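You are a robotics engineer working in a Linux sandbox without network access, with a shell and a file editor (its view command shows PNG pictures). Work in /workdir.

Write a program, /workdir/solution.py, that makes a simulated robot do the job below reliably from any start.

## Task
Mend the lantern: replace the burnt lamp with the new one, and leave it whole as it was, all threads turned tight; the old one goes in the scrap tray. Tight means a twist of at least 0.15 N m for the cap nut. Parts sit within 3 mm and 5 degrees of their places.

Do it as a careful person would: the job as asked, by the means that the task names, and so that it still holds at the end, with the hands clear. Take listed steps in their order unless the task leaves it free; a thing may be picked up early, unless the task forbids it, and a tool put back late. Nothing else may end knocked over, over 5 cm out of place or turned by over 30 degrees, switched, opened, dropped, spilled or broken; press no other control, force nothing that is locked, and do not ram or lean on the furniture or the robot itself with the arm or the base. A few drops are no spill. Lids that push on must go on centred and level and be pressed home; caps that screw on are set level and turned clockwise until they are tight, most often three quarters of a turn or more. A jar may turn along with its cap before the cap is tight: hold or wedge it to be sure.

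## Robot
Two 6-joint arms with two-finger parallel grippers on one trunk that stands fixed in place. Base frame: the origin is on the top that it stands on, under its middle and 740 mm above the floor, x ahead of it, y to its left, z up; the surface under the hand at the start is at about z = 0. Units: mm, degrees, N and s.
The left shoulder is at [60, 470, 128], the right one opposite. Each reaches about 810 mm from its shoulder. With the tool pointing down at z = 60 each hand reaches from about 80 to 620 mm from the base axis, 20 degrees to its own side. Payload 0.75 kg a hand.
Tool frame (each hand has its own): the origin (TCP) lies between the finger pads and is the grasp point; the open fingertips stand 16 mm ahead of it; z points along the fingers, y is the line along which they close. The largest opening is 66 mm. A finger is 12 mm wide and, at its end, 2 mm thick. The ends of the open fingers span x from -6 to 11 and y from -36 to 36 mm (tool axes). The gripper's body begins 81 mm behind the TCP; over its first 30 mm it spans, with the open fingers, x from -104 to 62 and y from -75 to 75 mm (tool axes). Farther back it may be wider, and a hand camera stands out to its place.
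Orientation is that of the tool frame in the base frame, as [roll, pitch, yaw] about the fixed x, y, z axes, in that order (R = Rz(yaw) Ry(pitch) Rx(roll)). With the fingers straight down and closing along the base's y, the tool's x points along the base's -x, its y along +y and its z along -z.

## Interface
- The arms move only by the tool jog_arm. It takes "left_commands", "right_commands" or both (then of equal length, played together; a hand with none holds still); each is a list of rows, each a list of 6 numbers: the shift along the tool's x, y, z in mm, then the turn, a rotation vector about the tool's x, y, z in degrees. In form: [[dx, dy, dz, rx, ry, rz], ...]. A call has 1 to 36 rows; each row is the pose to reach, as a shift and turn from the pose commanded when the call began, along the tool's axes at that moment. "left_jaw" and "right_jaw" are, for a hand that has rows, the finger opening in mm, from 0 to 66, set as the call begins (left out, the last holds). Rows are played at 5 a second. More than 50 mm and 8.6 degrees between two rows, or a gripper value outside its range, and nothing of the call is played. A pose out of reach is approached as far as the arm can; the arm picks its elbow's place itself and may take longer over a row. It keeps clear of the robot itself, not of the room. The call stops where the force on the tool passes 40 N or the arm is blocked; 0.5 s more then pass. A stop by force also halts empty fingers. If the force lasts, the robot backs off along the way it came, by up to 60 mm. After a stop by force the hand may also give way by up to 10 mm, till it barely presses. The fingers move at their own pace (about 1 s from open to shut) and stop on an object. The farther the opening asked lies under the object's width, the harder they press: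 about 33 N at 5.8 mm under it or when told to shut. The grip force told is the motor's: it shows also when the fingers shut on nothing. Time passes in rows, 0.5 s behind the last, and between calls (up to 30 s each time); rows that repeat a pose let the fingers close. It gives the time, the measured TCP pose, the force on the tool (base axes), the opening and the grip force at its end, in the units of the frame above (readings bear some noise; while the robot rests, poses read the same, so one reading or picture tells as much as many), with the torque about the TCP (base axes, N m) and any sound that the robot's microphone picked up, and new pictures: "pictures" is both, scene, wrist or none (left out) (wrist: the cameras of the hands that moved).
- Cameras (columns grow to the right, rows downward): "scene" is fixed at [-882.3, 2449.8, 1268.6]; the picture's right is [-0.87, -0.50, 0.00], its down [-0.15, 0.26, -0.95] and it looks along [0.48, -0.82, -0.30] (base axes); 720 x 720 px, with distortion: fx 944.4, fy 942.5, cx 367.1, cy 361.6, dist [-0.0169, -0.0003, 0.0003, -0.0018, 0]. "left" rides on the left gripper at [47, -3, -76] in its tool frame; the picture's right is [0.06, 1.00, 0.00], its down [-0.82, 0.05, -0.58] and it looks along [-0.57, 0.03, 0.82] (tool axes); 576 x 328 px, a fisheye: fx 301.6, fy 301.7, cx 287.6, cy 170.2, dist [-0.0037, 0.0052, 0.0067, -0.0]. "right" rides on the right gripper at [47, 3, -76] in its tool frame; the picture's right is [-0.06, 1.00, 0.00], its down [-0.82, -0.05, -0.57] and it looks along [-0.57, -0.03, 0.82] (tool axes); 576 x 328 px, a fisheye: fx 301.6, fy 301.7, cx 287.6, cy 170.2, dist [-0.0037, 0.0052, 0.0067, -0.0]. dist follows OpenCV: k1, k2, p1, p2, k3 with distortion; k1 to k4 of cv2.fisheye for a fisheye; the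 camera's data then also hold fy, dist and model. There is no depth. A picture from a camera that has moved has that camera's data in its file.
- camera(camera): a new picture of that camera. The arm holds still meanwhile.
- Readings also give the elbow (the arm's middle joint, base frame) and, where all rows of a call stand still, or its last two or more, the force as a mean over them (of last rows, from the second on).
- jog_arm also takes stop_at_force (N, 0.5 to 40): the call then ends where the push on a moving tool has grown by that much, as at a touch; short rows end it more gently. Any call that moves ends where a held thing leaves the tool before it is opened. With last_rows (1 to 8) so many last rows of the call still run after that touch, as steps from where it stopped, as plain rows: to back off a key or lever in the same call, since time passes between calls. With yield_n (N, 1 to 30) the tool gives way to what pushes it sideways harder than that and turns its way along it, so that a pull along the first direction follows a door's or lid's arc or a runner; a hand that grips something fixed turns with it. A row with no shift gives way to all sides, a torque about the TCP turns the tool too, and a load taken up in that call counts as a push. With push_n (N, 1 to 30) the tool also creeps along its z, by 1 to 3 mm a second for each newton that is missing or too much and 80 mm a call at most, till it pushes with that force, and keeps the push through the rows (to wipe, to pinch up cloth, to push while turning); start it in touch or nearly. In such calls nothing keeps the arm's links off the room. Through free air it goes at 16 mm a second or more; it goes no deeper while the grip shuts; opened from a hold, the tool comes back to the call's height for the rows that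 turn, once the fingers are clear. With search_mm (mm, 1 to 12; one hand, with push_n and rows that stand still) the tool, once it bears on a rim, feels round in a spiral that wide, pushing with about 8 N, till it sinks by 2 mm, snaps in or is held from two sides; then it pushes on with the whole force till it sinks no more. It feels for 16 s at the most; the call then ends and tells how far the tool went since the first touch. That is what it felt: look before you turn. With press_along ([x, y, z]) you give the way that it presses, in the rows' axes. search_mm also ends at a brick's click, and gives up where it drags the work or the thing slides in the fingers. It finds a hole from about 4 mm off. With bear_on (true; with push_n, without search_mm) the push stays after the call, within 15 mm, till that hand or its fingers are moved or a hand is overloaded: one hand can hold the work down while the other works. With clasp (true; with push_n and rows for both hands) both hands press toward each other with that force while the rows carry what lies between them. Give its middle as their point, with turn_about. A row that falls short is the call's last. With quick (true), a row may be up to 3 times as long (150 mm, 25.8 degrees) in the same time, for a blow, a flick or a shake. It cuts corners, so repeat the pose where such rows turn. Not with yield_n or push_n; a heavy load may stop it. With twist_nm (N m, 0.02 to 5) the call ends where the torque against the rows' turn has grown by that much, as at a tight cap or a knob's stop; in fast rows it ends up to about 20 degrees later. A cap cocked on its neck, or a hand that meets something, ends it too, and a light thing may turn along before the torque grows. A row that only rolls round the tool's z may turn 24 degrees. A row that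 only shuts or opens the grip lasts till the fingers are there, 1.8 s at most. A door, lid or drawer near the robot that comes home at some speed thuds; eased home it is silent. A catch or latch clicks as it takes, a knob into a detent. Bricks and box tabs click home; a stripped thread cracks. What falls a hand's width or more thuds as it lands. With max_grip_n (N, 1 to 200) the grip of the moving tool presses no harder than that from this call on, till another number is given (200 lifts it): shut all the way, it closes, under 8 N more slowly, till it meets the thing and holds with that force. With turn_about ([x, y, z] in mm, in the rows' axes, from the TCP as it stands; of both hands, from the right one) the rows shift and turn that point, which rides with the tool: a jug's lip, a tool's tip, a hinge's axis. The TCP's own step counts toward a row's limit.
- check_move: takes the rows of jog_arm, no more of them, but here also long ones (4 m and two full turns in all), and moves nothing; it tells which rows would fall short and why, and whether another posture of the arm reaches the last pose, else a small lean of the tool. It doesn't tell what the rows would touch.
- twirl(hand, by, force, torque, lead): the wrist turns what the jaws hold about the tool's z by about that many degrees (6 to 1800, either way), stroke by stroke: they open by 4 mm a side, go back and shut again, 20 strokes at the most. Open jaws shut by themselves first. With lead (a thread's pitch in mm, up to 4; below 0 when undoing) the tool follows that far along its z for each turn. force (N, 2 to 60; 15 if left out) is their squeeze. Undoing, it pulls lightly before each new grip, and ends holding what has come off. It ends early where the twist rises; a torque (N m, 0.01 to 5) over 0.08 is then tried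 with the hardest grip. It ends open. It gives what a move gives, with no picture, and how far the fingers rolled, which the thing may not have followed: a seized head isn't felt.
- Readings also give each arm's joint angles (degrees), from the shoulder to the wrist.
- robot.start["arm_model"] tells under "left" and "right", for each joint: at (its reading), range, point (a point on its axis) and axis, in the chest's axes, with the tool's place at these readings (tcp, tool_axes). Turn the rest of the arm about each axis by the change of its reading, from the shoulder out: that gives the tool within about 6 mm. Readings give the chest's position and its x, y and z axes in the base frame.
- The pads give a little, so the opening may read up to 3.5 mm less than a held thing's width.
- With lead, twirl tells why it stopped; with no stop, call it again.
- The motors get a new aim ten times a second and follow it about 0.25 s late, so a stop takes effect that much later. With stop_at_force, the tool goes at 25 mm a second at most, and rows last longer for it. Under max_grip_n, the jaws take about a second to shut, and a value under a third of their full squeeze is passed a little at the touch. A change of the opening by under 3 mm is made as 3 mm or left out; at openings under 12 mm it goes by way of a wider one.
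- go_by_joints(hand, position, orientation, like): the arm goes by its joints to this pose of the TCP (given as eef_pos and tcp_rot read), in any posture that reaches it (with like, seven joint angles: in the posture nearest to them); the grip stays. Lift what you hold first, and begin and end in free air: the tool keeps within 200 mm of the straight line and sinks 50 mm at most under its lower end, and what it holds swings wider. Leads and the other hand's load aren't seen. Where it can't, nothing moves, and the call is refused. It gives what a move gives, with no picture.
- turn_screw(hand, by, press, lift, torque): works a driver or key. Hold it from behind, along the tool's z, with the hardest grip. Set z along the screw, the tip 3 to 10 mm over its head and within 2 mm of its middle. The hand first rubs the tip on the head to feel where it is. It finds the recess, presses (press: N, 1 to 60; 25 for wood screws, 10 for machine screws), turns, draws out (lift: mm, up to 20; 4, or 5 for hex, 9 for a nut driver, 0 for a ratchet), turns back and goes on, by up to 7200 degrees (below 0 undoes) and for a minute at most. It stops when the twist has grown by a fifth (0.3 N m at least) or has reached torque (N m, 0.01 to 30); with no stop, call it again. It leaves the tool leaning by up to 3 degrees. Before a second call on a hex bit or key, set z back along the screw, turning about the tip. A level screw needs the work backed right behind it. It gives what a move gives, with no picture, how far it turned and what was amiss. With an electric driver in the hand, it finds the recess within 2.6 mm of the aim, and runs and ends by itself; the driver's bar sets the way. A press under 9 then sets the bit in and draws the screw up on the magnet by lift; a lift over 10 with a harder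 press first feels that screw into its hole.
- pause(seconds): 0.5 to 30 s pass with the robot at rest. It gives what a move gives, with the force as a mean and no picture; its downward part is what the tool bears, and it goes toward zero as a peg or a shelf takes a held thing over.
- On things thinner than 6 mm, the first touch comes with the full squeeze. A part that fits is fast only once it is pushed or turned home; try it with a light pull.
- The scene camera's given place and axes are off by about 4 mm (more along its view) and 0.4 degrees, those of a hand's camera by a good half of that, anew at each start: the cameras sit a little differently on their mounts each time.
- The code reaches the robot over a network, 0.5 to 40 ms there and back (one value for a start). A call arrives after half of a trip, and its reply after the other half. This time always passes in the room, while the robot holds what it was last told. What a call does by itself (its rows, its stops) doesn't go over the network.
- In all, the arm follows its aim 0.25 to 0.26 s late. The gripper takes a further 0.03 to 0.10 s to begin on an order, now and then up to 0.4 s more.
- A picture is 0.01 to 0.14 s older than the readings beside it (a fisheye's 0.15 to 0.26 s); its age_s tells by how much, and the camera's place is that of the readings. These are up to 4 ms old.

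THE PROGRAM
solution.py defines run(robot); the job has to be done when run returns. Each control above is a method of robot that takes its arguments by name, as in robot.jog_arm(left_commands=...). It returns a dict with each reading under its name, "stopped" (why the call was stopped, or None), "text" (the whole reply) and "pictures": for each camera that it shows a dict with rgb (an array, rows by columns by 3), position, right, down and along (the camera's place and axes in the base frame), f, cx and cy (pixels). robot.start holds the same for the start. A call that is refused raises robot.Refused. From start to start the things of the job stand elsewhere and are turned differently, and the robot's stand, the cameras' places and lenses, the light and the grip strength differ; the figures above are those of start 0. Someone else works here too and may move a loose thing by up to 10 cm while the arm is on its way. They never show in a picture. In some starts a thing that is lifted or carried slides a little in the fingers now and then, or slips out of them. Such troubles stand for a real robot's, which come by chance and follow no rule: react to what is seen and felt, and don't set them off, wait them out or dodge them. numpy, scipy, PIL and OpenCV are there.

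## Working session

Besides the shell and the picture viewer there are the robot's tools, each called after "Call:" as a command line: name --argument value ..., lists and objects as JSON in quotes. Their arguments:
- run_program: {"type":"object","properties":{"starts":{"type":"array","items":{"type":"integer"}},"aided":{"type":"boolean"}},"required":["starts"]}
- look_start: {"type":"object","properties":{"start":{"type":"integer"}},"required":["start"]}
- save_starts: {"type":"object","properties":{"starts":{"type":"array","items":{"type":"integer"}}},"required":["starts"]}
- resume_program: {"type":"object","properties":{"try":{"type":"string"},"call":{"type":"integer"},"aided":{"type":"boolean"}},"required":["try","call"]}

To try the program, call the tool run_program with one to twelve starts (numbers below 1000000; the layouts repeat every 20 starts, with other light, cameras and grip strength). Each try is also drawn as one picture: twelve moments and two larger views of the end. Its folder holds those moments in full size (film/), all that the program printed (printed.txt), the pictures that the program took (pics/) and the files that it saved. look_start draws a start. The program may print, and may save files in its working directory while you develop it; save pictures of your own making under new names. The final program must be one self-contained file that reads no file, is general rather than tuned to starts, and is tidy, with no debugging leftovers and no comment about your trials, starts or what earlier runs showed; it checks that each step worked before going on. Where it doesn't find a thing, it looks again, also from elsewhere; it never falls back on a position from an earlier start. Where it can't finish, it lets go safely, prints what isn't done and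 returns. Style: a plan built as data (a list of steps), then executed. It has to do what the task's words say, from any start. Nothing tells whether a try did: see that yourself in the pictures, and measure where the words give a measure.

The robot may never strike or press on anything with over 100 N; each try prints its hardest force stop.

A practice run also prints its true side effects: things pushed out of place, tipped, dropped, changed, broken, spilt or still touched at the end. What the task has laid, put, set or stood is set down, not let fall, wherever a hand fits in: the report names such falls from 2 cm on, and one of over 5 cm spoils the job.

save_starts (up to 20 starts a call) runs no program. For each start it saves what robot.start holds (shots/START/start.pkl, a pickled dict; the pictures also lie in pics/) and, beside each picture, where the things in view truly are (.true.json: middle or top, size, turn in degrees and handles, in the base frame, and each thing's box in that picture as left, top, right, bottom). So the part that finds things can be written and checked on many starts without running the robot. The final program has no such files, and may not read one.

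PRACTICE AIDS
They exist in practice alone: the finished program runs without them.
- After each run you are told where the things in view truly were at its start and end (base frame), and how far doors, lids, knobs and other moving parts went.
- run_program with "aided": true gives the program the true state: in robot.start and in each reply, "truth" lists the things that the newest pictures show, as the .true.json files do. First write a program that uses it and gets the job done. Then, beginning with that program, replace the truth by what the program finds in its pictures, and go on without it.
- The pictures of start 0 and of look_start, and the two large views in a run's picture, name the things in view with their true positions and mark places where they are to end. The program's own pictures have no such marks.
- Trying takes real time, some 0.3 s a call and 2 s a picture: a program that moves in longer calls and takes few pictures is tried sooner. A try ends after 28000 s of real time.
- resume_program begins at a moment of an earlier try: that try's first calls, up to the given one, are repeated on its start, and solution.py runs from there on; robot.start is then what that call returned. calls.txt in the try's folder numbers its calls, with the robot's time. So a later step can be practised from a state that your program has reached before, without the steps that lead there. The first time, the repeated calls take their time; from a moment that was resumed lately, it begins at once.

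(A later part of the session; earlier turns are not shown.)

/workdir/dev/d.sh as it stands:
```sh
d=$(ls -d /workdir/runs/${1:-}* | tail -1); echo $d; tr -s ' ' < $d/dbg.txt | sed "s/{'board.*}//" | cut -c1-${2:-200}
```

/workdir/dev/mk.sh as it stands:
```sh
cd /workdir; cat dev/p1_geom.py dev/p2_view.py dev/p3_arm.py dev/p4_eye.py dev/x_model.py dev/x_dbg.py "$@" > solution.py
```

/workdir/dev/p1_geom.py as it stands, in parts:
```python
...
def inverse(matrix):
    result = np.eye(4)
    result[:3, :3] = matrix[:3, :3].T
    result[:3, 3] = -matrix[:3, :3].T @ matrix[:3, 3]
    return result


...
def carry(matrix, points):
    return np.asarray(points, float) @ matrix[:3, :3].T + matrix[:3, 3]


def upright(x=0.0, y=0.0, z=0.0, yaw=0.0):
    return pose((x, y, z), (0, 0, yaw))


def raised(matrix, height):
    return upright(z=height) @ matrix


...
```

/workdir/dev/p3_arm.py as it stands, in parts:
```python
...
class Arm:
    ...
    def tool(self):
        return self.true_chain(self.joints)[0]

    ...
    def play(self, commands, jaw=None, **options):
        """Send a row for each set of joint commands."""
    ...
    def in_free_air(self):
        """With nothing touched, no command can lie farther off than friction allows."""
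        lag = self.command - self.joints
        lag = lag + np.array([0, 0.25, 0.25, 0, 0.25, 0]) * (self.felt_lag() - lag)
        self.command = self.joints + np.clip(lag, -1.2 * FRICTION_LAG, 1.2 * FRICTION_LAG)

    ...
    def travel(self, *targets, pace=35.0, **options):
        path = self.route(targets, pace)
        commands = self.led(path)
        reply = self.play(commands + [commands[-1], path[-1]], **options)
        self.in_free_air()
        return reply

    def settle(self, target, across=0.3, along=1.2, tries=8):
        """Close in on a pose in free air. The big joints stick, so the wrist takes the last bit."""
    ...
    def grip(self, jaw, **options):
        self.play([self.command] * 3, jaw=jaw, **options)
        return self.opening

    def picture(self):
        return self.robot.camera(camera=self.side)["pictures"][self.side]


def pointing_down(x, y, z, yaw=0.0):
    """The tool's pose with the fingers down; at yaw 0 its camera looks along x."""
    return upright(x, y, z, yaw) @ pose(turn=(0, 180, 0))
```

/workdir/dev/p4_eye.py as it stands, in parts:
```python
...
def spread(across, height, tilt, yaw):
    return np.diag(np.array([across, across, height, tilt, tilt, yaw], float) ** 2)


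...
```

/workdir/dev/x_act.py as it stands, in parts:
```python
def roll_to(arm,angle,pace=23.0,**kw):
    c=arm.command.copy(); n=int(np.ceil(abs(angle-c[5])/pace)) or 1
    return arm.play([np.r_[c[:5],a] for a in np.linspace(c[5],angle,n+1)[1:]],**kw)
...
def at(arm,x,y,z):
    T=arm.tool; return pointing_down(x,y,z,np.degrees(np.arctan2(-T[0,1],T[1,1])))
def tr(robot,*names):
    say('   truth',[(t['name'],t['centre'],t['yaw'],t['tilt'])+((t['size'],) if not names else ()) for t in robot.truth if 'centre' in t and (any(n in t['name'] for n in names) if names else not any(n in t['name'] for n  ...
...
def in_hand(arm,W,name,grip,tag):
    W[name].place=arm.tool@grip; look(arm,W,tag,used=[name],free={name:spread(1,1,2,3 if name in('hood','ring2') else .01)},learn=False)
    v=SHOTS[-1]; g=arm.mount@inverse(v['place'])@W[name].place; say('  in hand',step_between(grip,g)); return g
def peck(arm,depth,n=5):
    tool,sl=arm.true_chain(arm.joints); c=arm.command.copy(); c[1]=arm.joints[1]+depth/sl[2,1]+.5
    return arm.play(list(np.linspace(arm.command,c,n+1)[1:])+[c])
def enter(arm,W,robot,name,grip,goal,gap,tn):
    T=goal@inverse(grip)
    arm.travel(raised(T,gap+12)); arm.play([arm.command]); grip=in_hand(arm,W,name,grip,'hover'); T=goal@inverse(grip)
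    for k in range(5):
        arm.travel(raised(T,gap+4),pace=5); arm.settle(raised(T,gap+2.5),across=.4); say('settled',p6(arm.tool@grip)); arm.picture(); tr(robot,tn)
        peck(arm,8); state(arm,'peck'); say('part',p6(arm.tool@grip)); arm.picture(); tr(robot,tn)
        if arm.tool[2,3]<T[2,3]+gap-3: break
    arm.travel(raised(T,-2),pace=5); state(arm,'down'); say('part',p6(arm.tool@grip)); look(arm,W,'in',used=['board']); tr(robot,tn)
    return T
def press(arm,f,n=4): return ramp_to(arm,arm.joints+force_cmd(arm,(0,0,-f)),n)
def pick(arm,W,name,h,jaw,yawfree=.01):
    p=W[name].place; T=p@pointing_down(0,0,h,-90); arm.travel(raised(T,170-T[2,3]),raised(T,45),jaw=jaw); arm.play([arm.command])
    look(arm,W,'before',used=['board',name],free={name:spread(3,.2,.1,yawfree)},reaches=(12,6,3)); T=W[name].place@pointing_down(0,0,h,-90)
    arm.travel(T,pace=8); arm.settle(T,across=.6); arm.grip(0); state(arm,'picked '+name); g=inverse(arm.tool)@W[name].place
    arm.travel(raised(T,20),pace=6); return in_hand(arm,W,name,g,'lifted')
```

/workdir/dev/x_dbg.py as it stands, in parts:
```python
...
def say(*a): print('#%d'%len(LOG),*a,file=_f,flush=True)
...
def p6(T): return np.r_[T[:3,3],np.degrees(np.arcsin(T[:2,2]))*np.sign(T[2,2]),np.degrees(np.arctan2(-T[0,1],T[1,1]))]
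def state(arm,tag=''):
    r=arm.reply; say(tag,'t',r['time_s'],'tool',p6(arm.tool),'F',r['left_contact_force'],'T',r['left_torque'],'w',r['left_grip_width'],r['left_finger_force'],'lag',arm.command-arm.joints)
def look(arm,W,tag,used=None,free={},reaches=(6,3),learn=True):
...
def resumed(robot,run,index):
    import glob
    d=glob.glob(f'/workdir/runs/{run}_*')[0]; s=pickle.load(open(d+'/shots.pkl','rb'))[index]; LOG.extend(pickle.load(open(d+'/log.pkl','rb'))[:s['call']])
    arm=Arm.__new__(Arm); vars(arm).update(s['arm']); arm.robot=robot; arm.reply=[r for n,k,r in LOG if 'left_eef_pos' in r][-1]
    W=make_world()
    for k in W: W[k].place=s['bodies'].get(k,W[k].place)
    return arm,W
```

```bash
cd /workdir && sh dev/d.sh | sed 's/ lag .*//'
```

```text
/workdir/runs/018_start4
#399 look 0 base [ 0.06 -0.07 -0.05 -0.01 0.04 0.02]  ('base', array([-0.69, 0.19, 0. , 0.04, -0.01, 0.14])) ('ring1', array([-0.97, 0.42, 45.01, 0.01, 0.02, -0.55]))
#399 truth [('lens tube', [280.0, 349.0, 50.0], -90.0, 0), ('louvre ring', [289.0, 110.0, 65.0], -90.0, 0), ('louvre ring', [397.0, 299.0, 33.0], -90.0, 0), ('lantern hood', [399.0, 448.0, 39.0], -90.
#402 look 1 before [ 0.15 -0.04 -0.02 0.04 0.02 0.02]  ('lamp', array([ -55.29, -124.33, 19.08, 0.14, -0.72, -0. ]))
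#405 picked lamp t 653.8 tool [ -54.62 -125.27 85.51 0.25 -0.86 -90.04] F [-0.6, 2.4, 1.7] T [0.18, 0.1, 0.01] w 21.7 29.8
#407 look 2 lifted [ 0. -0.01 0.03 -0. 0. 0. ] {'lamp': (0.77, 81)} ('lamp', array([ -54.87, -122.84, 33.61, 0.78, -1.34, 0.08]))
#407 in hand [-0.09 0.3 0.62 0.12 0.65 -0. ]
#411 look 3 hover [ 0. -0.01 0. 0. 0. 0. ] {'lamp': (0.55, 82)} ('lamp', array([-1.62, 0.91, 53.64, 0.27, 0.43, -0. ]))
#411 in hand [-0.1 -0.22 0.16 -0.28 0.09 -0. ]
#414 settled [-0.33 -0.1 45.5 -0.12 0.15 0.26]
#415 truth [('new lamp', [290.0, 109.0, 76.0], -90.0, 1)]
#416 peck t 667.1 tool [ -0.75 -0.15 104.25 -0.25 -0.85 -89.79] F [0.9, -1.1, 2.8] T [0.17, 0.12, 0.0] w 21.7 29.4
#416 part [-1.04 0.84 38.6 0.39 -0.55 0.26]
#417 truth [('new lamp', [290.0, 110.0, 69.0], -90.0, 0)]
#418 down t 668.5 tool [ -0.42 -0.45 100.73 -0.44 -0.26 -90.02] F [-1.2, 1.1, 5.6] T [0.12, -0.01, -0.03] w 21.7 30.3
#418 part [-0.49 -0.15 35.07 0.2 0.04 0.02]
#419 look 4 in [-0.06 0.01 -0.04 -0. -0.02 -0.01] 
#419 truth [('new lamp', [290.0, 110.0, 66.0], -90.0, 0)]
#420 press 6 t 669.9 tool [ -0.42 -0.45 100.83 -0.44 -0.26 -90.02] F [-0.8, 0.6, 6.4] T [0.26, 0.09, -0.03] w 21.7 30.4
#421 truth [('new lamp', [290.0, 110.0, 66.0], -90.0, 0)]
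#422 press 10 t 671.2 tool [ -0.43 -0.55 100.73 -0.44 -0.15 -89.93] F [0.6, -1.5, 11.1] T [0.13, 0.01, -0.09] w 21.7 30.2
#423 truth [('new lamp', [290.0, 109.0, 66.0], -90.0, 0)]
#424 press 14 t 672.6 tool [ -0.53 -0.36 100.63 -0.64 0.05 -89.93] F [0.9, -1.6, 14.6] T [0.21, 0.11, 0.01] w 21.7 29.8
#425 truth [('new lamp', [290.0, 110.0, 66.0], -90.0, 0)]
#426 press 18 t 673.9 tool [ -0.45 -0.15 100.52 -0.54 0.25 -89.74] F [1.3, -2.5, 18.1] T [0.29, 0.02, -0.02] w 21.7 29.7
#427 truth [('new lamp', [290.0, 110.0, 66.0], -90.0, 0)]
#428 >> jog_arm heard: snap
#428 press 22 t 675.2 tool [ -0.98 0.17 99.59 -0.54 0.65 -89.75] F [1.3, -2.0, 19.1] T [-0.01, -0.15, -0.1] w 21.7 30.1
#429 truth [('new lamp', [290.0, 110.0, 65.0], -90.0, 0)]
#430 press 26 t 676.6 tool [ -0.99 0.26 99.49 -0.65 0.85 -89.55] F [4.7, -8.4, 26.0] T [0.26, 0.09, -0.08] w 21.7 30.1
#431 truth [('new lamp', [290.0, 110.0, 65.0], -90.0, 0)]
#432 press 30 t 677.9 tool [ -0.8 0.66 98.79 -0.75 0.95 -89.46] F [3.0, -5.8, 26.7] T [0.05, 0.06, -0.04] w 21.7 29.7
#433 truth [('new lamp', [290.0, 110.0, 65.0], -89.0, 0)]
#434 pull t 680.1 tool [ -0.7 0.66 98.99 -0.75 0.95 -89.26] F [-0.7, 2.4, -8.9] T [0.08, 0.08, 0.01] w 21.7 30.3
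#440 look 5 base [-0.04 -0.09 -0.09 -0.02 0. 0.03]  ('base', array([-0.59, 0.18, 0.01, 0.07, -0.04, 0.16])) ('ring1', array([-0.85, 0.34, 45.03, 0.03, 0.04, -0.51]))
#440 truth [('lens tube', [280.0, 349.0, 50.0], -90.0, 0), ('louvre ring', [289.0, 110.0, 65.0], -90.0, 0), ('louvre ring', [397.0, 299.0, 33.0], -90.0, 0), ('lantern hood', [399.0, 448.0, 39.0], -90.
#443 look 6 before [-0.04 0.02 -0.15 -0.03 -0.03 0.01]  ('tube', array([-10.57, 238.69, 14.04, 0.01, 0.01, 0. ]))
#446 picked tube t 697.2 tool [-10.34 239.12 81.85 -0.1 0.2 -89.43] F [0.6, -1.5, -0.1] T [-0.15, -0.14, 0.02] w 42.9 30.0
#448 look 7 lifted [ 0.03 0.01 0.03 -0. 0. 0. ] {'tube': (0.65, 91)} ('tube', array([-12.36, 238.47, 33.28, 0.66, 0.08, -0.29]))
#448 in hand [-0.59 0.5 0.26 -0.02 0.8 -0. ]
#452 look 8 hover [-0.02 0. 0.01 -0. -0. -0. ] {'tube': (0.75, 82)} ('tube', array([ 0.26, 1.04, 94.47, -0.38, -0.65, -0.48]))
#452 in hand [ 0.37 0.2 0.12 0.1 -0.28 0. ]
#456 settled [-0.98 0.31 86.1 0.02 -0.05 -0.44]
#457 truth [('lens tube', [289.0, 110.0, 121.0], -90.0, 0)]
#458 peck t 712.2 tool [ -0.57 -0.82 146.14 -0.2 -0.37 -89.9 ] F [0.1, 1.5, 1.4] T [-0.02, -0.04, 0.01] w 42.9 30.4
#458 part [-0.89 0.13 78.7 0.43 -0.65 -0.46]
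#459 truth [('lens tube', [290.0, 109.0, 114.0], -90.0, 1)]
#460 down t 715.3 tool [ -0.59 -1.34 108.01 -0.45 0.24 -90.2 ] F [2.5, -3.1, 8.3] T [0.27, 0.45, -0.04] w 42.9 30.2
#460 part [-0.63 -1.1 40.57 0.18 -0.04 -0.77]
#461 look 9 in [-0.06 0.02 -0.04 -0. -0.02 -0.01] 
#461 truth [('lens tube', [290.0, 109.0, 76.0], -90.0, 0)]
#462 press t 716.8 tool [ -0.8 -1.34 108.13 -0.65 0.35 -90.1 ] F [-0.9, 1.0, 2.9] T [-0.1, -0.1, -0.04] w 42.9 30.3
#468 look 10 base [-0.06 -0.11 -0.11 -0. -0.01 0.03]  ('base', array([-0.65, 0.29, 0.01, 0.11, -0.06, 0.13])) ('ring1', array([-0.82, -0.13, 45.03, 0.04, 0.05, -0.46]))
#468 truth [('lens tube', [290.0, 109.0, 76.0], -90.0, 0), ('louvre ring', [289.0, 110.0, 65.0], -90.0, 0), ('louvre ring', [397.0, 299.0, 33.0], -90.0, 0), ('lantern hood', [399.0, 448.0, 39.0], -90.
#471 look 11 before [ 0.19 0.11 -0.17 0.02 0.08 -0. ]  ('ring2', array([106.7 , 188.76, 13.83, 0. , 0.01, 0.16]))
#481 picked ring2 t 743.3 tool [106.7 187.85 50.66 0.06 0.09 -89.76] F [1.1, 0.1, 0.4] T [-0.1, -0.06, 0.01] w 54.0 29.7
#483 look 12 lifted [-0. 0. -0. -0. 0. 0.] {'ring2': (0.77, 150)} ('ring2', array([106.59, 189.59, 31.18, 0.54, -0.22, 0.04]))
#483 in hand [ 0.02 -0.01 -0.05 -0.02 0.16 -0.1 ]
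#487 look 13 hover [-0. 0. -0. 0. -0. -0.] {'ring2': (0.69, 140)} ('ring2', array([ -1.46, 2.1 , 124.55, 0.07, -0.78, 0.3 ]))
#487 in hand [ 0.03 -0.02 -0.05 -0.06 -0.02 -0.02]
#492 settled [ -0.53 0.48 117.99 0.08 -0.09 -0.05]
#493 truth [('louvre ring', [289.0, 110.0, 65.0], -90.0, 0), ('louvre ring', [289.0, 110.0, 137.0], -90.0, 0)]
#494 peck t 759.5 tool [ -0.27 -1.18 146.92 0.49 -0.88 -89.86] F [0.4, -0.7, 2.6] T [0.19, 0.07, -0.01] w 54.0 30.4
#494 part [ -0.49 0.32 110.01 0.58 -0.89 -0.06]
#495 truth [('louvre ring', [289.0, 110.0, 65.0], -90.0, 0), ('louvre ring', [290.0, 110.0, 130.0], -90.0, 1)]
#496 down t 762.7 tool [ 0.01 -1.08 127.63 -1.19 1.54 -89.72] F [-2.1, 4.7, 28.1] T [0.4, 0.54, -0.11] w 54.0 29.9
#496 part [ 0.87 -1.13 90.7 -1.1 1.53 0.06]
#497 look 14 in [-0.01 -0.01 0.02 0.02 -0.01 -0. ] 
#497 truth [('louvre ring', [290.0, 110.0, 65.0], -90.0, 0), ('louvre ring', [290.0, 110.0, 117.0], -89.0, 7)]
#498 press t 764.1 tool [ 0.01 -1.09 127.63 -1.29 1.64 -89.71] F [-3.8, 5.6, 23.1] T [0.33, 0.2, -0.01] w 54.0 29.6
#504 look 15 base [-0.1 0.02 -0.1 -0.03 -0.05 0.01]  ('base', array([-0.73, 0.29, 0.01, 0.12, -0.05, 0.16])) ('ring1', array([-0.82, -0.13, 45.03, 0.04, 0.05, -0.46]))
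#504 truth [('lens tube', [291.0, 108.0, 76.0], -91.0, 1), ('louvre ring', [290.0, 109.0, 65.0], -90.0, 0), ('louvre ring', [290.0, 110.0, 117.0], -90.0, 7), ('lantern hood', [399.0, 448.0, 39.0], -90
#507 look 16 before [ 0.06 0.09 -0.08 0.02 0.04 0.01]  ('hood', array([108.36, 337.85, 14.01, 0.02, -0.02, -0.01]))
#517 picked hood t 791.0 tool [109.04 336.23 55.64 0.13 0.14 -90.5 ] F [3.2, 0.4, 0.7] T [0.08, 0.09, -0.02] w 24.9 30.4
#519 look 17 lifted [-0.04 -0.01 -0.02 0. -0. -0. ] {'hood': (0.99, 80)} ('hood', array([103.98, 338.81, 32.09, 0.41, -0.16, 0.08]))
#519 in hand [ 0.7 -0.29 -0.11 0.09 0. -0.28]
#523 look 18 hover [ 0. -0.04 -0.03 0.01 0. 0. ] {'hood': (0.78, 80)} ('hood', array([ -0.53, -1.24, 127.23, -0.24, 1.9 , 0.12]))
#523 in hand [ 0.02 -1.24 0.04 -2.25 -0.02 0.21]
#532 settled [ 2.22 -1.67 125.31 -0.45 1.12 0.33]
#533 truth [('lantern hood', [292.0, 108.0, 151.0], -89.0, 7)]
#534 peck t 813.7 tool [ 2.05 -2.8 166.91 -0.42 -0.88 -89.97] F [-1.9, 6.3, 11.0] T [-0.01, 0.03, -0.04] w 24.9 30.3
#534 part [ 2.49 -1.98 125.22 -0.56 1.12 0.42]
#535 truth [('lantern hood', [292.0, 108.0, 151.0], -89.0, 7)]
#544 settled [ 0.44 -1.22 125.03 -0.45 0.92 0.23]
#545 truth [('lantern hood', [290.0, 108.0, 151.0], -89.0, 7)]
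#546 peck t 827.4 tool [ 0.17 -2.29 166.61 -0.33 -1.08 -90.17] F [-2.3, 4.4, 6.6] T [0.1, 0.08, 0.09] w 24.9 29.8
#546 part [ 0.54 -1.32 124.93 -0.45 0.92 0.23]
#547 truth [('lantern hood', [290.0, 108.0, 151.0], -89.0, 7)]
#556 settled [ 0.28 -1.28 125. -0.25 1.02 0.23]
#557 truth [('lantern hood', [290.0, 108.0, 151.0], -89.0, 7)]
#558 peck t 841.1 tool [ 0.25 -2.38 166.68 -0.12 -0.88 -90.17] F [-3.7, 5.5, 7.1] T [0.06, -0.01, 0.03] w 24.9 29.2
#558 part [ 0.48 -1.55 124.99 -0.25 1.12 0.23]
#559 truth [('lantern hood', [290.0, 108.0, 151.0], -89.0, 7)]
#568 settled [ -0.34 -2.06 125. -0.34 1.12 -0.07]
#569 truth [('lantern hood', [289.0, 108.0, 151.0], -89.0, 7)]
#570 peck t 854.8 tool [ -0.54 -2.99 166.69 -0.23 -0.88 -90.37] F [-0.7, 2.4, 7.7] T [0.21, 0.07, 0.08] w 24.9 30.0
#570 part [ -0.24 -2.16 125. -0.35 1.12 0.03]
#571 truth [('lantern hood', [290.0, 108.0, 151.0], -89.0, 7)]
#580 settled [ -0.1 -2.14 125.01 -0.55 1.22 0.12]
#581 truth [('lantern hood', [290.0, 108.0, 151.0], -89.0, 7)]
#582 peck t 868.5 tool [ -0.54 -2.89 166.7 -0.43 -0.77 -90.28] F [-0.7, 2.8, 7.0] T [0.16, 0.11, -0.03] w 24.9 29.6
#582 part [ -0.1 -2.14 125.01 -0.55 1.22 0.12]
#583 truth [('lantern hood', [290.0, 108.0, 151.0], -89.0, 7)]
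#584 down t 871.0 tool [ -0.29 -4.1 163.7 -1.21 0.54 -90.32] F [-4.4, 7.0, 18.3] T [0.18, 0.18, 0.0] w 24.9 30.6
#584 part [ 0.73 -4.3 122.01 -1.33 2.54 0.03]
#585 look 19 in [-0. -0.02 0.01 0.02 0. 0. ] 
#585 truth [('lantern hood', [290.0, 107.0, 150.0], -89.0, 7)]
#586 press t 872.4 tool [ -0.39 -4.11 163.71 -1.32 0.54 -90.32] F [-2.5, 4.4, 17.0] T [0.1, 0.08, -0.02] w 24.9 30.2
#590 look 20 hood on [-0.01 -0.04 0.03 0.05 0.02 -0.01]  ('base', array([-0.69, 0.29, 0.01, 0.12, -0.05, 0.2 ])) ('hood', array([ -0.41, 0.41, 101.01, 0.12, -0.05, 0.16]))
#593 look 21 before [-0.08 0.06 0.01 0. -0.01 -0.01]  ('nutA', array([-76.27, 111.68, 13.95, 0. , -0. , -0. ]))
#600 picked nutA t 892.7 tool [-76.78 111.47 37.16 -0.08 -0.03 -90.05] F [-1.4, 2.1, 0.4] T [-0.22, -0.17, -0.04] w 19.4 29.9
#602 look 22 lifted [ 0.02 0.05 -0.02 -0.01 0. 0. ] {'nutA': (0.38, 29)} ('nutA', array([-76.48, 111.13, 33.48, 0.15, -0.98, -0.1 ]))
#602 in hand [-0.32 0.47 -0.77 1.06 0.03 -0. ]
#606 look 23 hover [ 0. 0. 0.04 -0. -0. -0. ] {'nutA': (0.54, 28)} ('nutA', array([ -0.84, 47.6 , 136.33, 0.22, -0.12, 0.2 ]))
#606 in hand [-0.06 0.67 0.72 0.12 0.05 0. ]
#615 settled [ -0.1 47.33 133.47 -0.48 0.58 0.38]
#616 truth [('cap nut', [290.0, 158.0, 144.0], 113.0, 2), ('cap nut', [284.0, 210.0, 25.0], 158.0, 0)]
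#617 peck t 913.3 tool [ -0.07 46.52 156.63 -0.35 1.73 -89.57] F [-5.6, 7.4, 8.1] T [-0.05, -0.15, 0.02] w 19.4 29.9
#617 part [ 0.16 47.14 133.34 -0.18 0.58 0.48]
#618 truth [('cap nut', [290.0, 157.0, 144.0], 113.0, 2), ('cap nut', [284.0, 210.0, 25.0], 158.0, 0)]
#627 settled [ 0.35 46.93 133.36 -0.38 0.58 0.48]
#628 truth [('cap nut', [290.0, 157.0, 144.0], 113.0, 2), ('cap nut', [284.0, 210.0, 25.0], 158.0, 0)]
#629 peck t 926.8 tool [ 0.23 46.21 156.55 -0.55 1.74 -89.56] F [-3.2, 4.7, 10.2] T [-0.01, 0.06, 0.05] w 19.4 29.5
#629 part [ 0.54 46.83 133.26 -0.38 0.58 0.48]
#630 truth [('cap nut', [291.0, 157.0, 144.0], 113.0, 2), ('cap nut', [284.0, 210.0, 25.0], 158.0, 0)]
#639 settled [ 0.06 47.71 133.33 -0.17 0.67 0.07]
#640 truth [('cap nut', [290.0, 157.0, 144.0], 113.0, 2), ('cap nut', [284.0, 210.0, 25.0], 158.0, 0)]
#641 peck t 940.3 tool [ 0.23 46.63 156.53 -0.23 1.63 -89.97] F [-5.7, 9.6, 7.7] T [-0.13, -0.06, 0.01] w 19.4 29.9
#641 part [ 0.42 47.29 133.24 -0.07 0.47 0.08]
#642 truth [('cap nut', [290.0, 157.0, 144.0], 113.0, 2), ('cap nut', [284.0, 210.0, 25.0], 158.0, 0)]
#651 settled [ 0.4 46.94 133.15 -0.28 0.58 0.28]
#652 truth [('cap nut', [290.0, 157.0, 144.0], 113.0, 2), ('cap nut', [284.0, 210.0, 25.0], 158.0, 0)]
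#653 peck t 953.8 tool [ 0.22 46.22 156.33 -0.34 1.73 -89.87] F [-3.2, 5.0, 9.6] T [0.0, 0.05, 0.04] w 19.4 30.5
#653 part [ 0.46 46.84 133.04 -0.17 0.58 0.18]
#654 truth [('cap nut', [290.0, 157.0, 144.0], 113.0, 2), ('cap nut', [284.0, 210.0, 25.0], 158.0, 0)]
#663 settled [ 0.93 46.89 133.15 -0.38 0.68 0.28]
#664 truth [('cap nut', [291.0, 157.0, 144.0], 113.0, 2), ('cap nut', [284.0, 210.0, 25.0], 158.0, 0)]
#665 peck t 967.3 tool [ 0.62 46.31 156.44 -0.55 1.83 -89.66] F [-3.3, 5.8, 7.5] T [-0.08, -0.04, 0.02] w 19.4 30.2
#665 part [ 0.93 46.89 133.15 -0.38 0.68 0.38]
#666 truth [('cap nut', [291.0, 157.0, 144.0], 113.0, 2), ('cap nut', [284.0, 210.0, 25.0], 158.0, 0)]
#667 down t 969.1 tool [ 1.79 46.08 154.96 -1.25 2.43 -89.55] F [1.4, -1.0, 11.5] T [0.2, 0.14, -0.03] w 19.4 29.7
#667 part [ 2.39 46.42 131.67 -1.08 1.28 0.47]
#668 look 24 in [ 0.06 -0.06 -0.02 0.02 0.01 0.02] 
#668 truth [('cap nut', [292.0, 156.0, 144.0], 113.0, 8), ('cap nut', [284.0, 210.0, 25.0], 158.0, 0)]
```

```bash
cd /workdir
python3 - <<'E'
s=open('dev/x_act.py').read()
a=s.index('def enter('); b=s.index('def press(')
s=s[:a]+'''def enter(arm,W,robot,name,grip,goal,gaps,tn,hover=True):
    T=goal@inverse(grip)
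    if hover: arm.travel(raised(T,gaps[0][0]+12)); arm.play([arm.command]); grip=in_hand(arm,W,name,grip,'hover')
    for gap,dx,dy in gaps:
      T=upright(dx,dy)@goal@inverse(grip)
      for k in range(5):
        arm.travel(raised(T,gap+4),pace=5); arm.settle(raised(T,gap+2.5),across=.4); say('settled',p6(arm.tool@grip)); arm.picture(); tr(robot,tn)
        peck(arm,8); state(arm,'peck'); say('part',p6(arm.tool@grip)); arm.picture(); tr(robot,tn)
        if arm.tool[2,3]<T[2,3]+gap-2.5: break
    arm.travel(raised(T,-2),pace=5); state(arm,'down'); say('part',p6(arm.tool@grip)); look(arm,W,'in',used=['board']); tr(robot,tn)
    return T
'''+s[b:]
open('dev/x_act.py','w').write(s)
E
cat > dev/e13.py <<'E'
def experiment(robot):
    arm,W=resumed(robot,'018',13); g=inverse(arm.tool)@W['ring2'].place
    def find_base():
        arm.travel(pointing_down(0,20,165,-90),jaw=66); arm.play([arm.command]); look(arm,W,'base',used=['board','base','ring1','ring2','tube'],free={k:spread(1,.1,.1,1) for k in('base','ring2','tube')}); tr(robot,'base','ring')
    T=enter(arm,W,robot,'ring2',g,raised(W['base'].place,73),[(42,0,0),(27.5,.3,-.9)],'ring',False); press(arm,6); state(arm,'press'); press(arm,0); arm.grip(64); arm.in_free_air(); arm.travel(raised(T,60),pace=10); W['ring2'].place=raised(W['base'].place,73); find_base()
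    g=pick(arm,W,'hood',42,45,5); arm.travel(raised(arm.tool,115),pointing_down(0,0,190,-90))
    T=enter(arm,W,robot,'hood',g,raised(W['base'].place,101),[(14,0,0)],'hood'); press(arm,6); state(arm,'press'); press(arm,0); arm.grip(40); arm.in_free_air(); arm.travel(raised(T,60),pace=10); W['hood'].place=raised(W['base'].place,101)
    look(arm,W,'hood on',free={'base':spread(1,.1,.1,1),'hood':spread(1,.1,.1,1)})
    g=pick(arm,W,'nutA',24,36); arm.travel(raised(arm.tool,135),pointing_down(0,48,190,-90))
    T=enter(arm,W,robot,'nutA',g,W['base'].place@upright(0,48,121),[(5,0,0)],'nut')
    x,y=carry(W['base'].place,(0,48,0))[:2]
    press(arm,0); roll_to(arm,160)
    for i in range(10):
        press(arm,4,2); z0=arm.tool[2,3]
        for a in (80,0,-80,-160):
            r=roll_to(arm,a,pace=20); state(arm,'turn')
            if abs(r['left_torque'][2])>.4: break
        z1=arm.tool[2,3]; press(arm,0,2); arm.grip(30); arm.in_free_air(); roll_to(arm,160); look(arm,W,'stroke',used=['board']); tr(robot,'nut')
        if abs(r['left_torque'][2])>.4 or i==5: break
        arm.settle(at(arm,x,y,144-(i+1)*.89),across=.8); arm.grip(0)
E
sh dev/mk.sh dev/x_act.py dev/e13.py
```

```text
(no output)
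```

Call:
resume_program --try "018_start4" --call 487 --aided true

```text
start 4: the program ran to its end; ended at 949 s after 153 calls; force stops 0; side effects: none; picture: runs/019_start4/film.png
truly, at the start (base frame, mm): louvre ring middle [290.0, 110.0, 65.0], turned -90.0 degrees; louvre ring middle [290.0, 110.0, 93.0], turned -90.0 degrees; lantern hood middle [290.0, 110.0, 126.0], turned -90.0 degrees; new lamp middle [235.0, -15.0, 51.0], turned -90.0 degrees; cap nut middle [290.0, 158.0, 126.0], turned -90.0 degrees; cap nut middle [290.0, 62.0, 126.0], turned -90.0 degrees; scrap tray top [265.0, -150.0, 18.0], turned -90.0 degrees; lantern base middle [290.0, 110.0, 70.0], turned -90.0 degrees; lantern repair board middle [350.0, 110.0, 13.0], turned -90.0 degrees; scrap tray middle [265.0, -150.0, 28.0], turned -90.0 degrees; lantern leaflet middle [620.0, 110.0, 133.0], turned -90.0 degrees
truly, at the end (base frame, mm): louvre ring middle [290.0, 110.0, 65.0], turned -90.0 degrees; louvre ring middle [290.0, 109.0, 93.0], turned -90.0 degrees; lantern hood middle [290.0, 110.0, 126.0], turned -90.0 degrees; cap nut middle [290.0, 158.0, 127.0], turned -146.0 degrees; cap nut middle [283.0, 210.0, 25.0], turned 158.0 degrees; burnt lamp middle [286.0, -156.0, 30.0], turned -151.0 degrees; scrap tray top [265.0, -150.0, 18.0], turned -90.0 degrees; lantern base middle [290.0, 110.0, 70.0], turned -90.0 degrees; lantern repair board middle [350.0, 110.0, 13.0], turned -90.0 degrees; scrap tray middle [265.0, -150.0, 28.0], turned -90.0 degrees; lantern leaflet middle [620.0, 110.0, 133.0], turned -90.0 degrees
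```

```bash
cd /workdir && sh dev/d.sh | sed 's/ lag .* / /' | cut -c1-150
```

```text
/workdir/runs/019_start4
#496 settled [ -1.36 0.04 117.31 -0.03 -0.18 0.05]
#497 truth [('louvre ring', [289.0, 110.0, 65.0], -90.0, 0), ('louvre ring', [289.0, 110.0, 137.0], -90.0, 0)]
#498 peck t 764.8 tool [ -1.25 -0.78 146.24 0.49 -1.17 -89.76] F [-1.4, 2.1, 0.4] T [0.09, 0.14, 0.02] w 54.0 30.1 -0.12]
#498 part [ -1.48 0.91 109.34 0.58 -1.18 0.04]
#499 truth [('louvre ring', [289.0, 110.0, 65.0], -90.0, 0), ('louvre ring', [289.0, 110.0, 129.0], -90.0, 1)]
#504 settled [ -0.51 -0.37 102.22 -0.12 -0.27 0.18]
#505 truth [('louvre ring', [289.0, 110.0, 65.0], -90.0, 0), ('louvre ring', [289.0, 109.0, 122.0], -90.0, 0)]
#506 peck t 773.2 tool [ -1.05 -1.04 130.85 0.51 -1.36 -89.73] F [-3.3, 6.1, -1.5] T [-0.14, -0.11, -0.02] w 54.0 30.3 -0.08]
#506 part [-1.29 0.78 93.95 0.6 -1.37 0.07]
#507 truth [('louvre ring', [289.0, 110.0, 65.0], -90.0, 0), ('louvre ring', [289.0, 110.0, 113.0], -90.0, 1)]
#508 down t 775.3 tool [ -0.84 -1.6 109.94 0.13 -0.65 -89.76] F [0.7, -1.6, 3.2] T [0.17, -0.09, -0.05] w 54.0 29.7 -0.14]
#508 part [-0.84 -0.24 73.02 0.22 -0.66 0.04]
#509 look 0 in [ 0.08 0.01 0.01 -0. 0.03 -0.01] 
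#509 truth [('louvre ring', [289.0, 110.0, 65.0], -90.0, 0), ('louvre ring', [290.0, 109.0, 93.0], -90.0, 0)]
#510 press t 776.8 tool [ -0.83 -1.6 109.94 0.13 -0.65 -89.76] F [0.4, 0.7, 8.1] T [0.31, 0.17, -0.03] w 54.0 29.2 ]
#516 look 1 base [-0.07 -0.04 -0.07 -0.02 0. -0.02]  ('base', array([-0.76, 0.35, 0.02, 0.13, -0.06, 0.12])) ('ring2', array([-0.2 , -0.55, 73.02, 0.0
#516 truth [('louvre ring', [289.0, 110.0, 65.0], -90.0, 0), ('louvre ring', [290.0, 109.0, 93.0], -90.0, 0), ('lantern base', [290.0, 110.0, 70.0], -
#519 look 2 before [ 0.03 0.14 -0.13 0.02 0.04 0.02]  ('hood', array([108.26, 337.97, 13.97, 0.02, -0.03, 0.04]))
#525 picked hood t 798.7 tool [108.23 337.84 56.37 0.11 0.04 -89.89] F [1.4, -0.3, 0.7] T [0.01, 0.28, -0.02] w 24.9 29.9 -0.07]
#527 look 3 lifted [-0. 0.01 0. -0. 0. 0. ] {'hood': (0.99, 80)} ('hood', array([106.39, 338.54, 31.93, 0.35, -0.17, 0.02]))
#527 in hand [-0.01 0.18 -0.03 0.09 0.04 0.09]
#531 look 4 hover [ 0. 0. -0.01 0. 0. 0. ] {'hood': (0.86, 80)} ('hood', array([ -0.05, 0.29, 123.13, -0.01, -0.6 , -0.04]))
#531 in hand [-0.01 -0.07 -0.1 -0.04 0.06 -0.08]
#540 settled [ -1.92 1.97 116.62 0.19 -0.79 0.33]
#541 truth [('lantern hood', [288.0, 111.0, 141.0], -89.0, 1)]
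#542 peck t 821.6 tool [ -1.12 0.03 149.64 0.79 -1.58 -89.91] F [-2.1, 2.6, -0.1] T [-0.01, -0.04, 0.0] w 24.9 30.1 0.14]
#542 part [ -1.62 1.47 107.14 0.8 -1.7 0.01]
#543 truth [('lantern hood', [289.0, 110.0, 132.0], -90.0, 2)]
#544 down t 823.1 tool [ -1.21 -0.36 143.61 0.1 0.03 -89.92] F [3.3, -4.0, 6.1] T [0.21, 0.22, -0.03] w 24.9 30.4 -0.02]
#544 part [ -1.19 -0.11 101.08 0.11 -0.09 0.03]
#545 look 5 in [0. 0. 0. 0. 0. 0.] 
#545 truth [('lantern hood', [289.0, 110.0, 126.0], -90.0, 0)]
#546 press t 824.5 tool [ -1.21 -0.36 143.61 0.1 0.13 -89.92] F [-0.2, 0.2, 3.1] T [0.01, 0.1, 0.03] w 24.9 29.5 0.04]
#550 look 6 hood on [-0.05 -0.05 0.02 0.03 -0.03 -0.01]  ('base', array([-0.66, 0.49, 0.02, 0.13, -0.05, 0.2 ])) ('hood', array([ -0.87, -0.11, 101.03
#553 look 7 before [-0.01 0.22 0.04 -0.03 0.01 -0.01]  ('nutA', array([-76.17, 111.71, 13.95, 0. , -0. , -0. ]))
#559 picked nutA t 843.3 tool [-75.95 111.38 38.09 -0.09 0.08 -89.94] F [0.5, -0.3, 0.7] T [-0.08, -0.08, -0.02] w 19.4 30.0 -0.31]
#561 look 8 lifted [-0.01 0.02 -0. -0. -0. 0. ] {'nutA': (0.32, 29)} ('nutA', array([-76.25, 113.1 , 34.19, 0.31, -0.55, -0.4 ]))
#561 in hand [ 0.22 0.28 -0.25 0.41 0.38 0. ]
#565 look 9 hover [-0. 0. 0.03 -0. 0. 0. ] {'nutA': (0.49, 28)} ('nutA', array([ -1.98, 47.31, 137.3 , 0.33, -0.22, 0.13]))
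#565 in hand [-0.03 0.47 0.51 0.16 0.21 0. ]
#569 settled [ -0.63 48.54 127.44 0.04 -0.22 0.18]
#570 truth [('cap nut', [290.0, 158.0, 138.0], 113.0, 1), ('cap nut', [283.0, 210.0, 25.0], 158.0, 0)]
#571 peck t 857.3 tool [ -0.86 47.34 144.71 0.07 -0.25 -89.78] F [-4.5, 5.2, 5.2] T [-0.2, -0.14, -0.02] w 19.4 29.8 0.11]
#571 part [ -0.96 48.56 120.84 0.75 -0.91 0.15]
#572 truth [('cap nut', [290.0, 158.0, 132.0], 113.0, 0), ('cap nut', [283.0, 210.0, 25.0], 158.0, 0)]
#573 down t 858.5 tool [ -1. 47.52 144.71 -0.73 0.85 -89.91] F [0.3, 0.0, 4.4] T [0.26, 0.01, -0.01] w 19.4 29.6 0.14]
#573 part [ -0.76 48.28 120.82 -0.04 0.18 0.03]
#574 look 10 in [ 0.11 -0.01 -0.01 0. 0.02 0.03] 
#574 truth [('cap nut', [290.0, 158.0, 132.0], 113.0, 0), ('cap nut', [283.0, 210.0, 25.0], 158.0, 0)]
#578 turn t 864.5 tool [ 0.11 49.03 144.52 -0.61 0.6 27.01] F [-0.5, 0.6, -0.9] T [0.17, 0.13, -0.01] w 19.4 30.0 -0.44]
#579 turn t 865.8 tool [ -0.3 47.82 144.5 -0.66 0.86 -53.22] F [0.9, -0.8, 0.3] T [0.04, 0.05, 0.02] w 19.4 29.8 -0.27]
#580 turn t 867.1 tool [ -1.49 47.74 144.19 -0.36 0.74 -133.39] F [1.1, -2.1, 4.8] T [-0.06, 0.06, 0.02] w 19.4 29.7 -0.17]
#581 turn t 868.4 tool [ -1.58 48.95 144.2 -0.24 0.45 146.7 ] F [-2.2, 4.8, -2.0] T [-0.29, -0.07, 0.01] w 19.4 30.3 -0.24]
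#585 look 11 stroke [ 0. -0.01 0.01 0.01 0. 0. ] 
#585 truth [('cap nut', [290.0, 158.0, 131.0], -11.0, 0), ('cap nut', [283.0, 210.0, 25.0], 158.0, 0)]
#589 turn t 879.5 tool [ -1.68 47.96 141.9 0.06 -0.06 27.01] F [-3.7, 5.7, 3.8] T [-0.23, -0.04, 0.05] w 19.4 29.7 -0.62]
#590 turn t 880.8 tool [ -1.08 49.17 141.9 0.17 -0.25 -52.89] F [-0.2, 0.8, 6.0] T [0.17, 0.13, 0.05] w 19.4 29.5 -0.57]
#591 turn t 882.1 tool [ 0.11 48.95 141.42 -0.05 -0.1 -133.3 ] F [0.3, 0.0, 1.1] T [0.14, -0.03, 0.05] w 19.4 30.3 -0.16]
#592 turn t 883.5 tool [ -0. 47.85 141.4 -0.05 0.21 147.1 ] F [0.6, -0.6, 0.8] T [0.0, 0.05, 0.03] w 19.4 30.3 -0.54]
#596 look 12 stroke [-0. -0. 0. 0. 0. 0.] 
#596 truth [('cap nut', [290.0, 158.0, 130.0], 33.0, 0), ('cap nut', [283.0, 210.0, 25.0], 158.0, 0)]
#602 turn t 897.2 tool [ -1.68 47.96 142.2 0.2 -0.11 26.91] F [-3.6, 4.3, 3.7] T [-0.19, -0.06, 0.04] w 19.6 29.4 -0.46]
#603 turn t 898.5 tool [ -1.07 49.27 142. 0.18 -0.26 -53.19] F [0.2, 0.6, 2.7] T [0.05, -0.06, 0.02] w 19.6 30.5 -0.26]
#604 turn t 899.9 tool [ 0.11 48.96 141.91 0.09 -0.09 -132.9 ] F [-0.8, 0.6, 1.1] T [0.15, -0.03, 0.01] w 19.4 30.3 -0.47]
#605 turn t 901.2 tool [ 0.1 47.75 141.7 0.05 0.14 146.61] F [-0.9, 1.0, 0.8] T [0.17, -0.06, 0.01] w 19.4 29.9 -0.01]
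#609 look 13 stroke [ 0. -0. 0. 0.01 0. 0. ] 
#609 truth [('cap nut', [290.0, 158.0, 129.0], 77.0, 0), ('cap nut', [283.0, 210.0, 25.0], 158.0, 0)]
#613 turn t 912.2 tool [ -0.2 48.57 141. 0.21 -0.11 26.81] F [1.5, -0.2, 2.5] T [0.16, -0.01, 0.0] w 19.6 30.1 -0.13]
#614 turn t 913.6 tool [ -0.21 47.96 140.89 0.08 0.04 -53. ] F [0.4, -1.4, -0.1] T [-0.08, -0.21, -0.02] w 19.4 29.7 -0.38]
#615 turn t 914.9 tool [ -1. 47.97 140.59 0.31 -0.02 -133.41] F [2.2, -4.3, 4.5] T [0.04, -0.16, -0.02] w 19.4 29.8 -0.01]
#616 turn t 916.2 tool [ -0.9 48.67 140.3 0.33 -0.16 146.61] F [-0.1, -1.3, 2.3] T [0.0, -0.21, -0.01] w 19.4 30.4 -0.02]
#620 look 14 stroke [-0. 0. -0. -0.01 -0. -0. ] 
#620 truth [('cap nut', [290.0, 158.0, 128.0], 123.0, 0), ('cap nut', [283.0, 210.0, 25.0], 158.0, 0)]
#623 turn t 925.9 tool [ -0.4 48.57 140.3 0.21 -0.11 26.8 ] F [0.5, -0.6, 4.0] T [0.17, -0.05, 0.0] w 19.4 29.8 -0.14]
#624 turn t 927.2 tool [ -0.41 48.37 140.09 0.14 -0.05 -53.4 ] F [1.0, -0.7, 3.0] T [0.25, -0.08, 0.04] w 19.4 30.4 0.03]
#625 turn t 928.5 tool [ -0.61 48.37 139.89 0.31 -0.02 -133.31] F [1.8, -2.6, 4.1] T [0.15, -0.12, 0.02] w 19.4 30.4 -0.03]
#626 turn t 929.9 tool [ -0.6 48.47 139.7 0.24 -0.1 146.71] F [2.0, -2.3, 3.5] T [0.27, 0.01, 0.01] w 19.4 30.1 -0.12]
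#630 look 15 stroke [-0. 0. -0. -0. 0. 0.] 
#630 truth [('cap nut', [290.0, 158.0, 127.0], 168.0, 0), ('cap nut', [283.0, 210.0, 25.0], 158.0, 0)]
#633 turn t 939.4 tool [ -0.2 48.66 139.61 0.16 -0.24 27. ] F [0.0, 0.9, 0.1] T [0.17, -0.09, 0.03] w 19.4 29.8 ]
#634 turn t 940.7 tool [ -0.31 47.76 139.3 0.12 -0.17 -53. ] F [0.2, -0.5, 0.2] T [0.05, -0.24, 0.02] w 19.4 29.9 -0.49]
#635 turn t 942.0 tool [ -1. 47.96 139.3 0.24 -0.24 -133.41] F [-2.2, 0.9, 0.1] T [-0.11, -0.27, -0.01] w 19.4 29.3 -0.15]
#636 turn t 943.4 tool [ -1.2 48.87 138.9 0.36 -0.3 146.61] F [-1.7, 1.8, 0.2] T [-0.1, -0.27, 0.04] w 19.4 30.0 -0.08]
#640 look 16 stroke [-0. 0. -0. -0.01 -0. -0. ] 
#640 truth [('cap nut', [290.0, 158.0, 127.0], -146.0, 0), ('cap nut', [283.0, 210.0, 25.0], 158.0, 0)]
```

```bash
cd /workdir
cat > dev/e14.py <<'E'
def experiment(robot):
    arm,W=resumed(robot,'019',16)
    x,y=carry(W['base'].place,(0,48,0))[:2]
    arm.settle(at(arm,x,y,138.5),across=.8); arm.grip(0)
    for a in [0,-60,-100,-115]+list(range(-120,-171,-5)):
        r=roll_to(arm,a,pace=20); state(arm,'turn %d'%a); arm.picture(); tr(robot,'nut','base')
    roll_to(arm,arm.joints[5]); arm.grip(30); arm.in_free_air(); roll_to(arm,100); arm.settle(at(arm,x,y,138),across=.8); arm.grip(0); look(arm,W,'regrip',used=['board'])
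    for a in list(range(98,76,-2))+list(range(72,20,-6)):
        r=roll_to(arm,a,pace=20); state(arm,'turn %d'%a); arm.picture(); tr(robot,'nut','base')
        if r['stopped']: break
E
sh dev/mk.sh dev/x_act.py dev/e14.py
```

```text
(no output)
```

Call:
resume_program --try "019_start4" --call 640 --aided true

```text
start 4: the program ran to its end; ended at 985 s after 76 calls; force stops 0; side effects: ln nut0 is still touched; picture: runs/020_start4/film.png
truly, at the start (base frame, mm): louvre ring middle [290.0, 110.0, 65.0], turned -90.0 degrees; louvre ring middle [290.0, 110.0, 93.0], turned -90.0 degrees; lantern hood middle [290.0, 110.0, 126.0], turned -90.0 degrees; new lamp middle [235.0, -15.0, 51.0], turned -90.0 degrees; cap nut middle [290.0, 158.0, 126.0], turned -90.0 degrees; cap nut middle [290.0, 62.0, 126.0], turned -90.0 degrees; scrap tray top [265.0, -150.0, 18.0], turned -90.0 degrees; lantern base middle [290.0, 110.0, 70.0], turned -90.0 degrees; lantern repair board middle [350.0, 110.0, 13.0], turned -90.0 degrees; scrap tray middle [265.0, -150.0, 28.0], turned -90.0 degrees; lantern leaflet middle [620.0, 110.0, 133.0], turned -90.0 degrees
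truly, at the end (base frame, mm): louvre ring middle [292.0, 109.0, 66.0], turned -90.0 degrees; louvre ring middle [293.0, 108.0, 94.0], turned -90.0 degrees; lantern hood middle [293.0, 109.0, 127.0], turned -90.0 degrees; cap nut middle [293.0, 157.0, 127.0], turned -105.0 degrees; cap nut middle [283.0, 210.0, 25.0], turned 158.0 degrees; burnt lamp middle [287.0, -156.0, 30.0], turned -151.0 degrees; scrap tray top [265.0, -150.0, 18.0], turned -90.0 degrees; lantern base middle [292.0, 109.0, 72.0], turned -90.0 degrees; lantern repair board middle [350.0, 110.0, 13.0], turned -90.0 degrees; scrap tray middle [265.0, -150.0, 28.0], turned -90.0 degrees; lantern leaflet middle [620.0, 110.0, 133.0], turned -90.0 degrees
```

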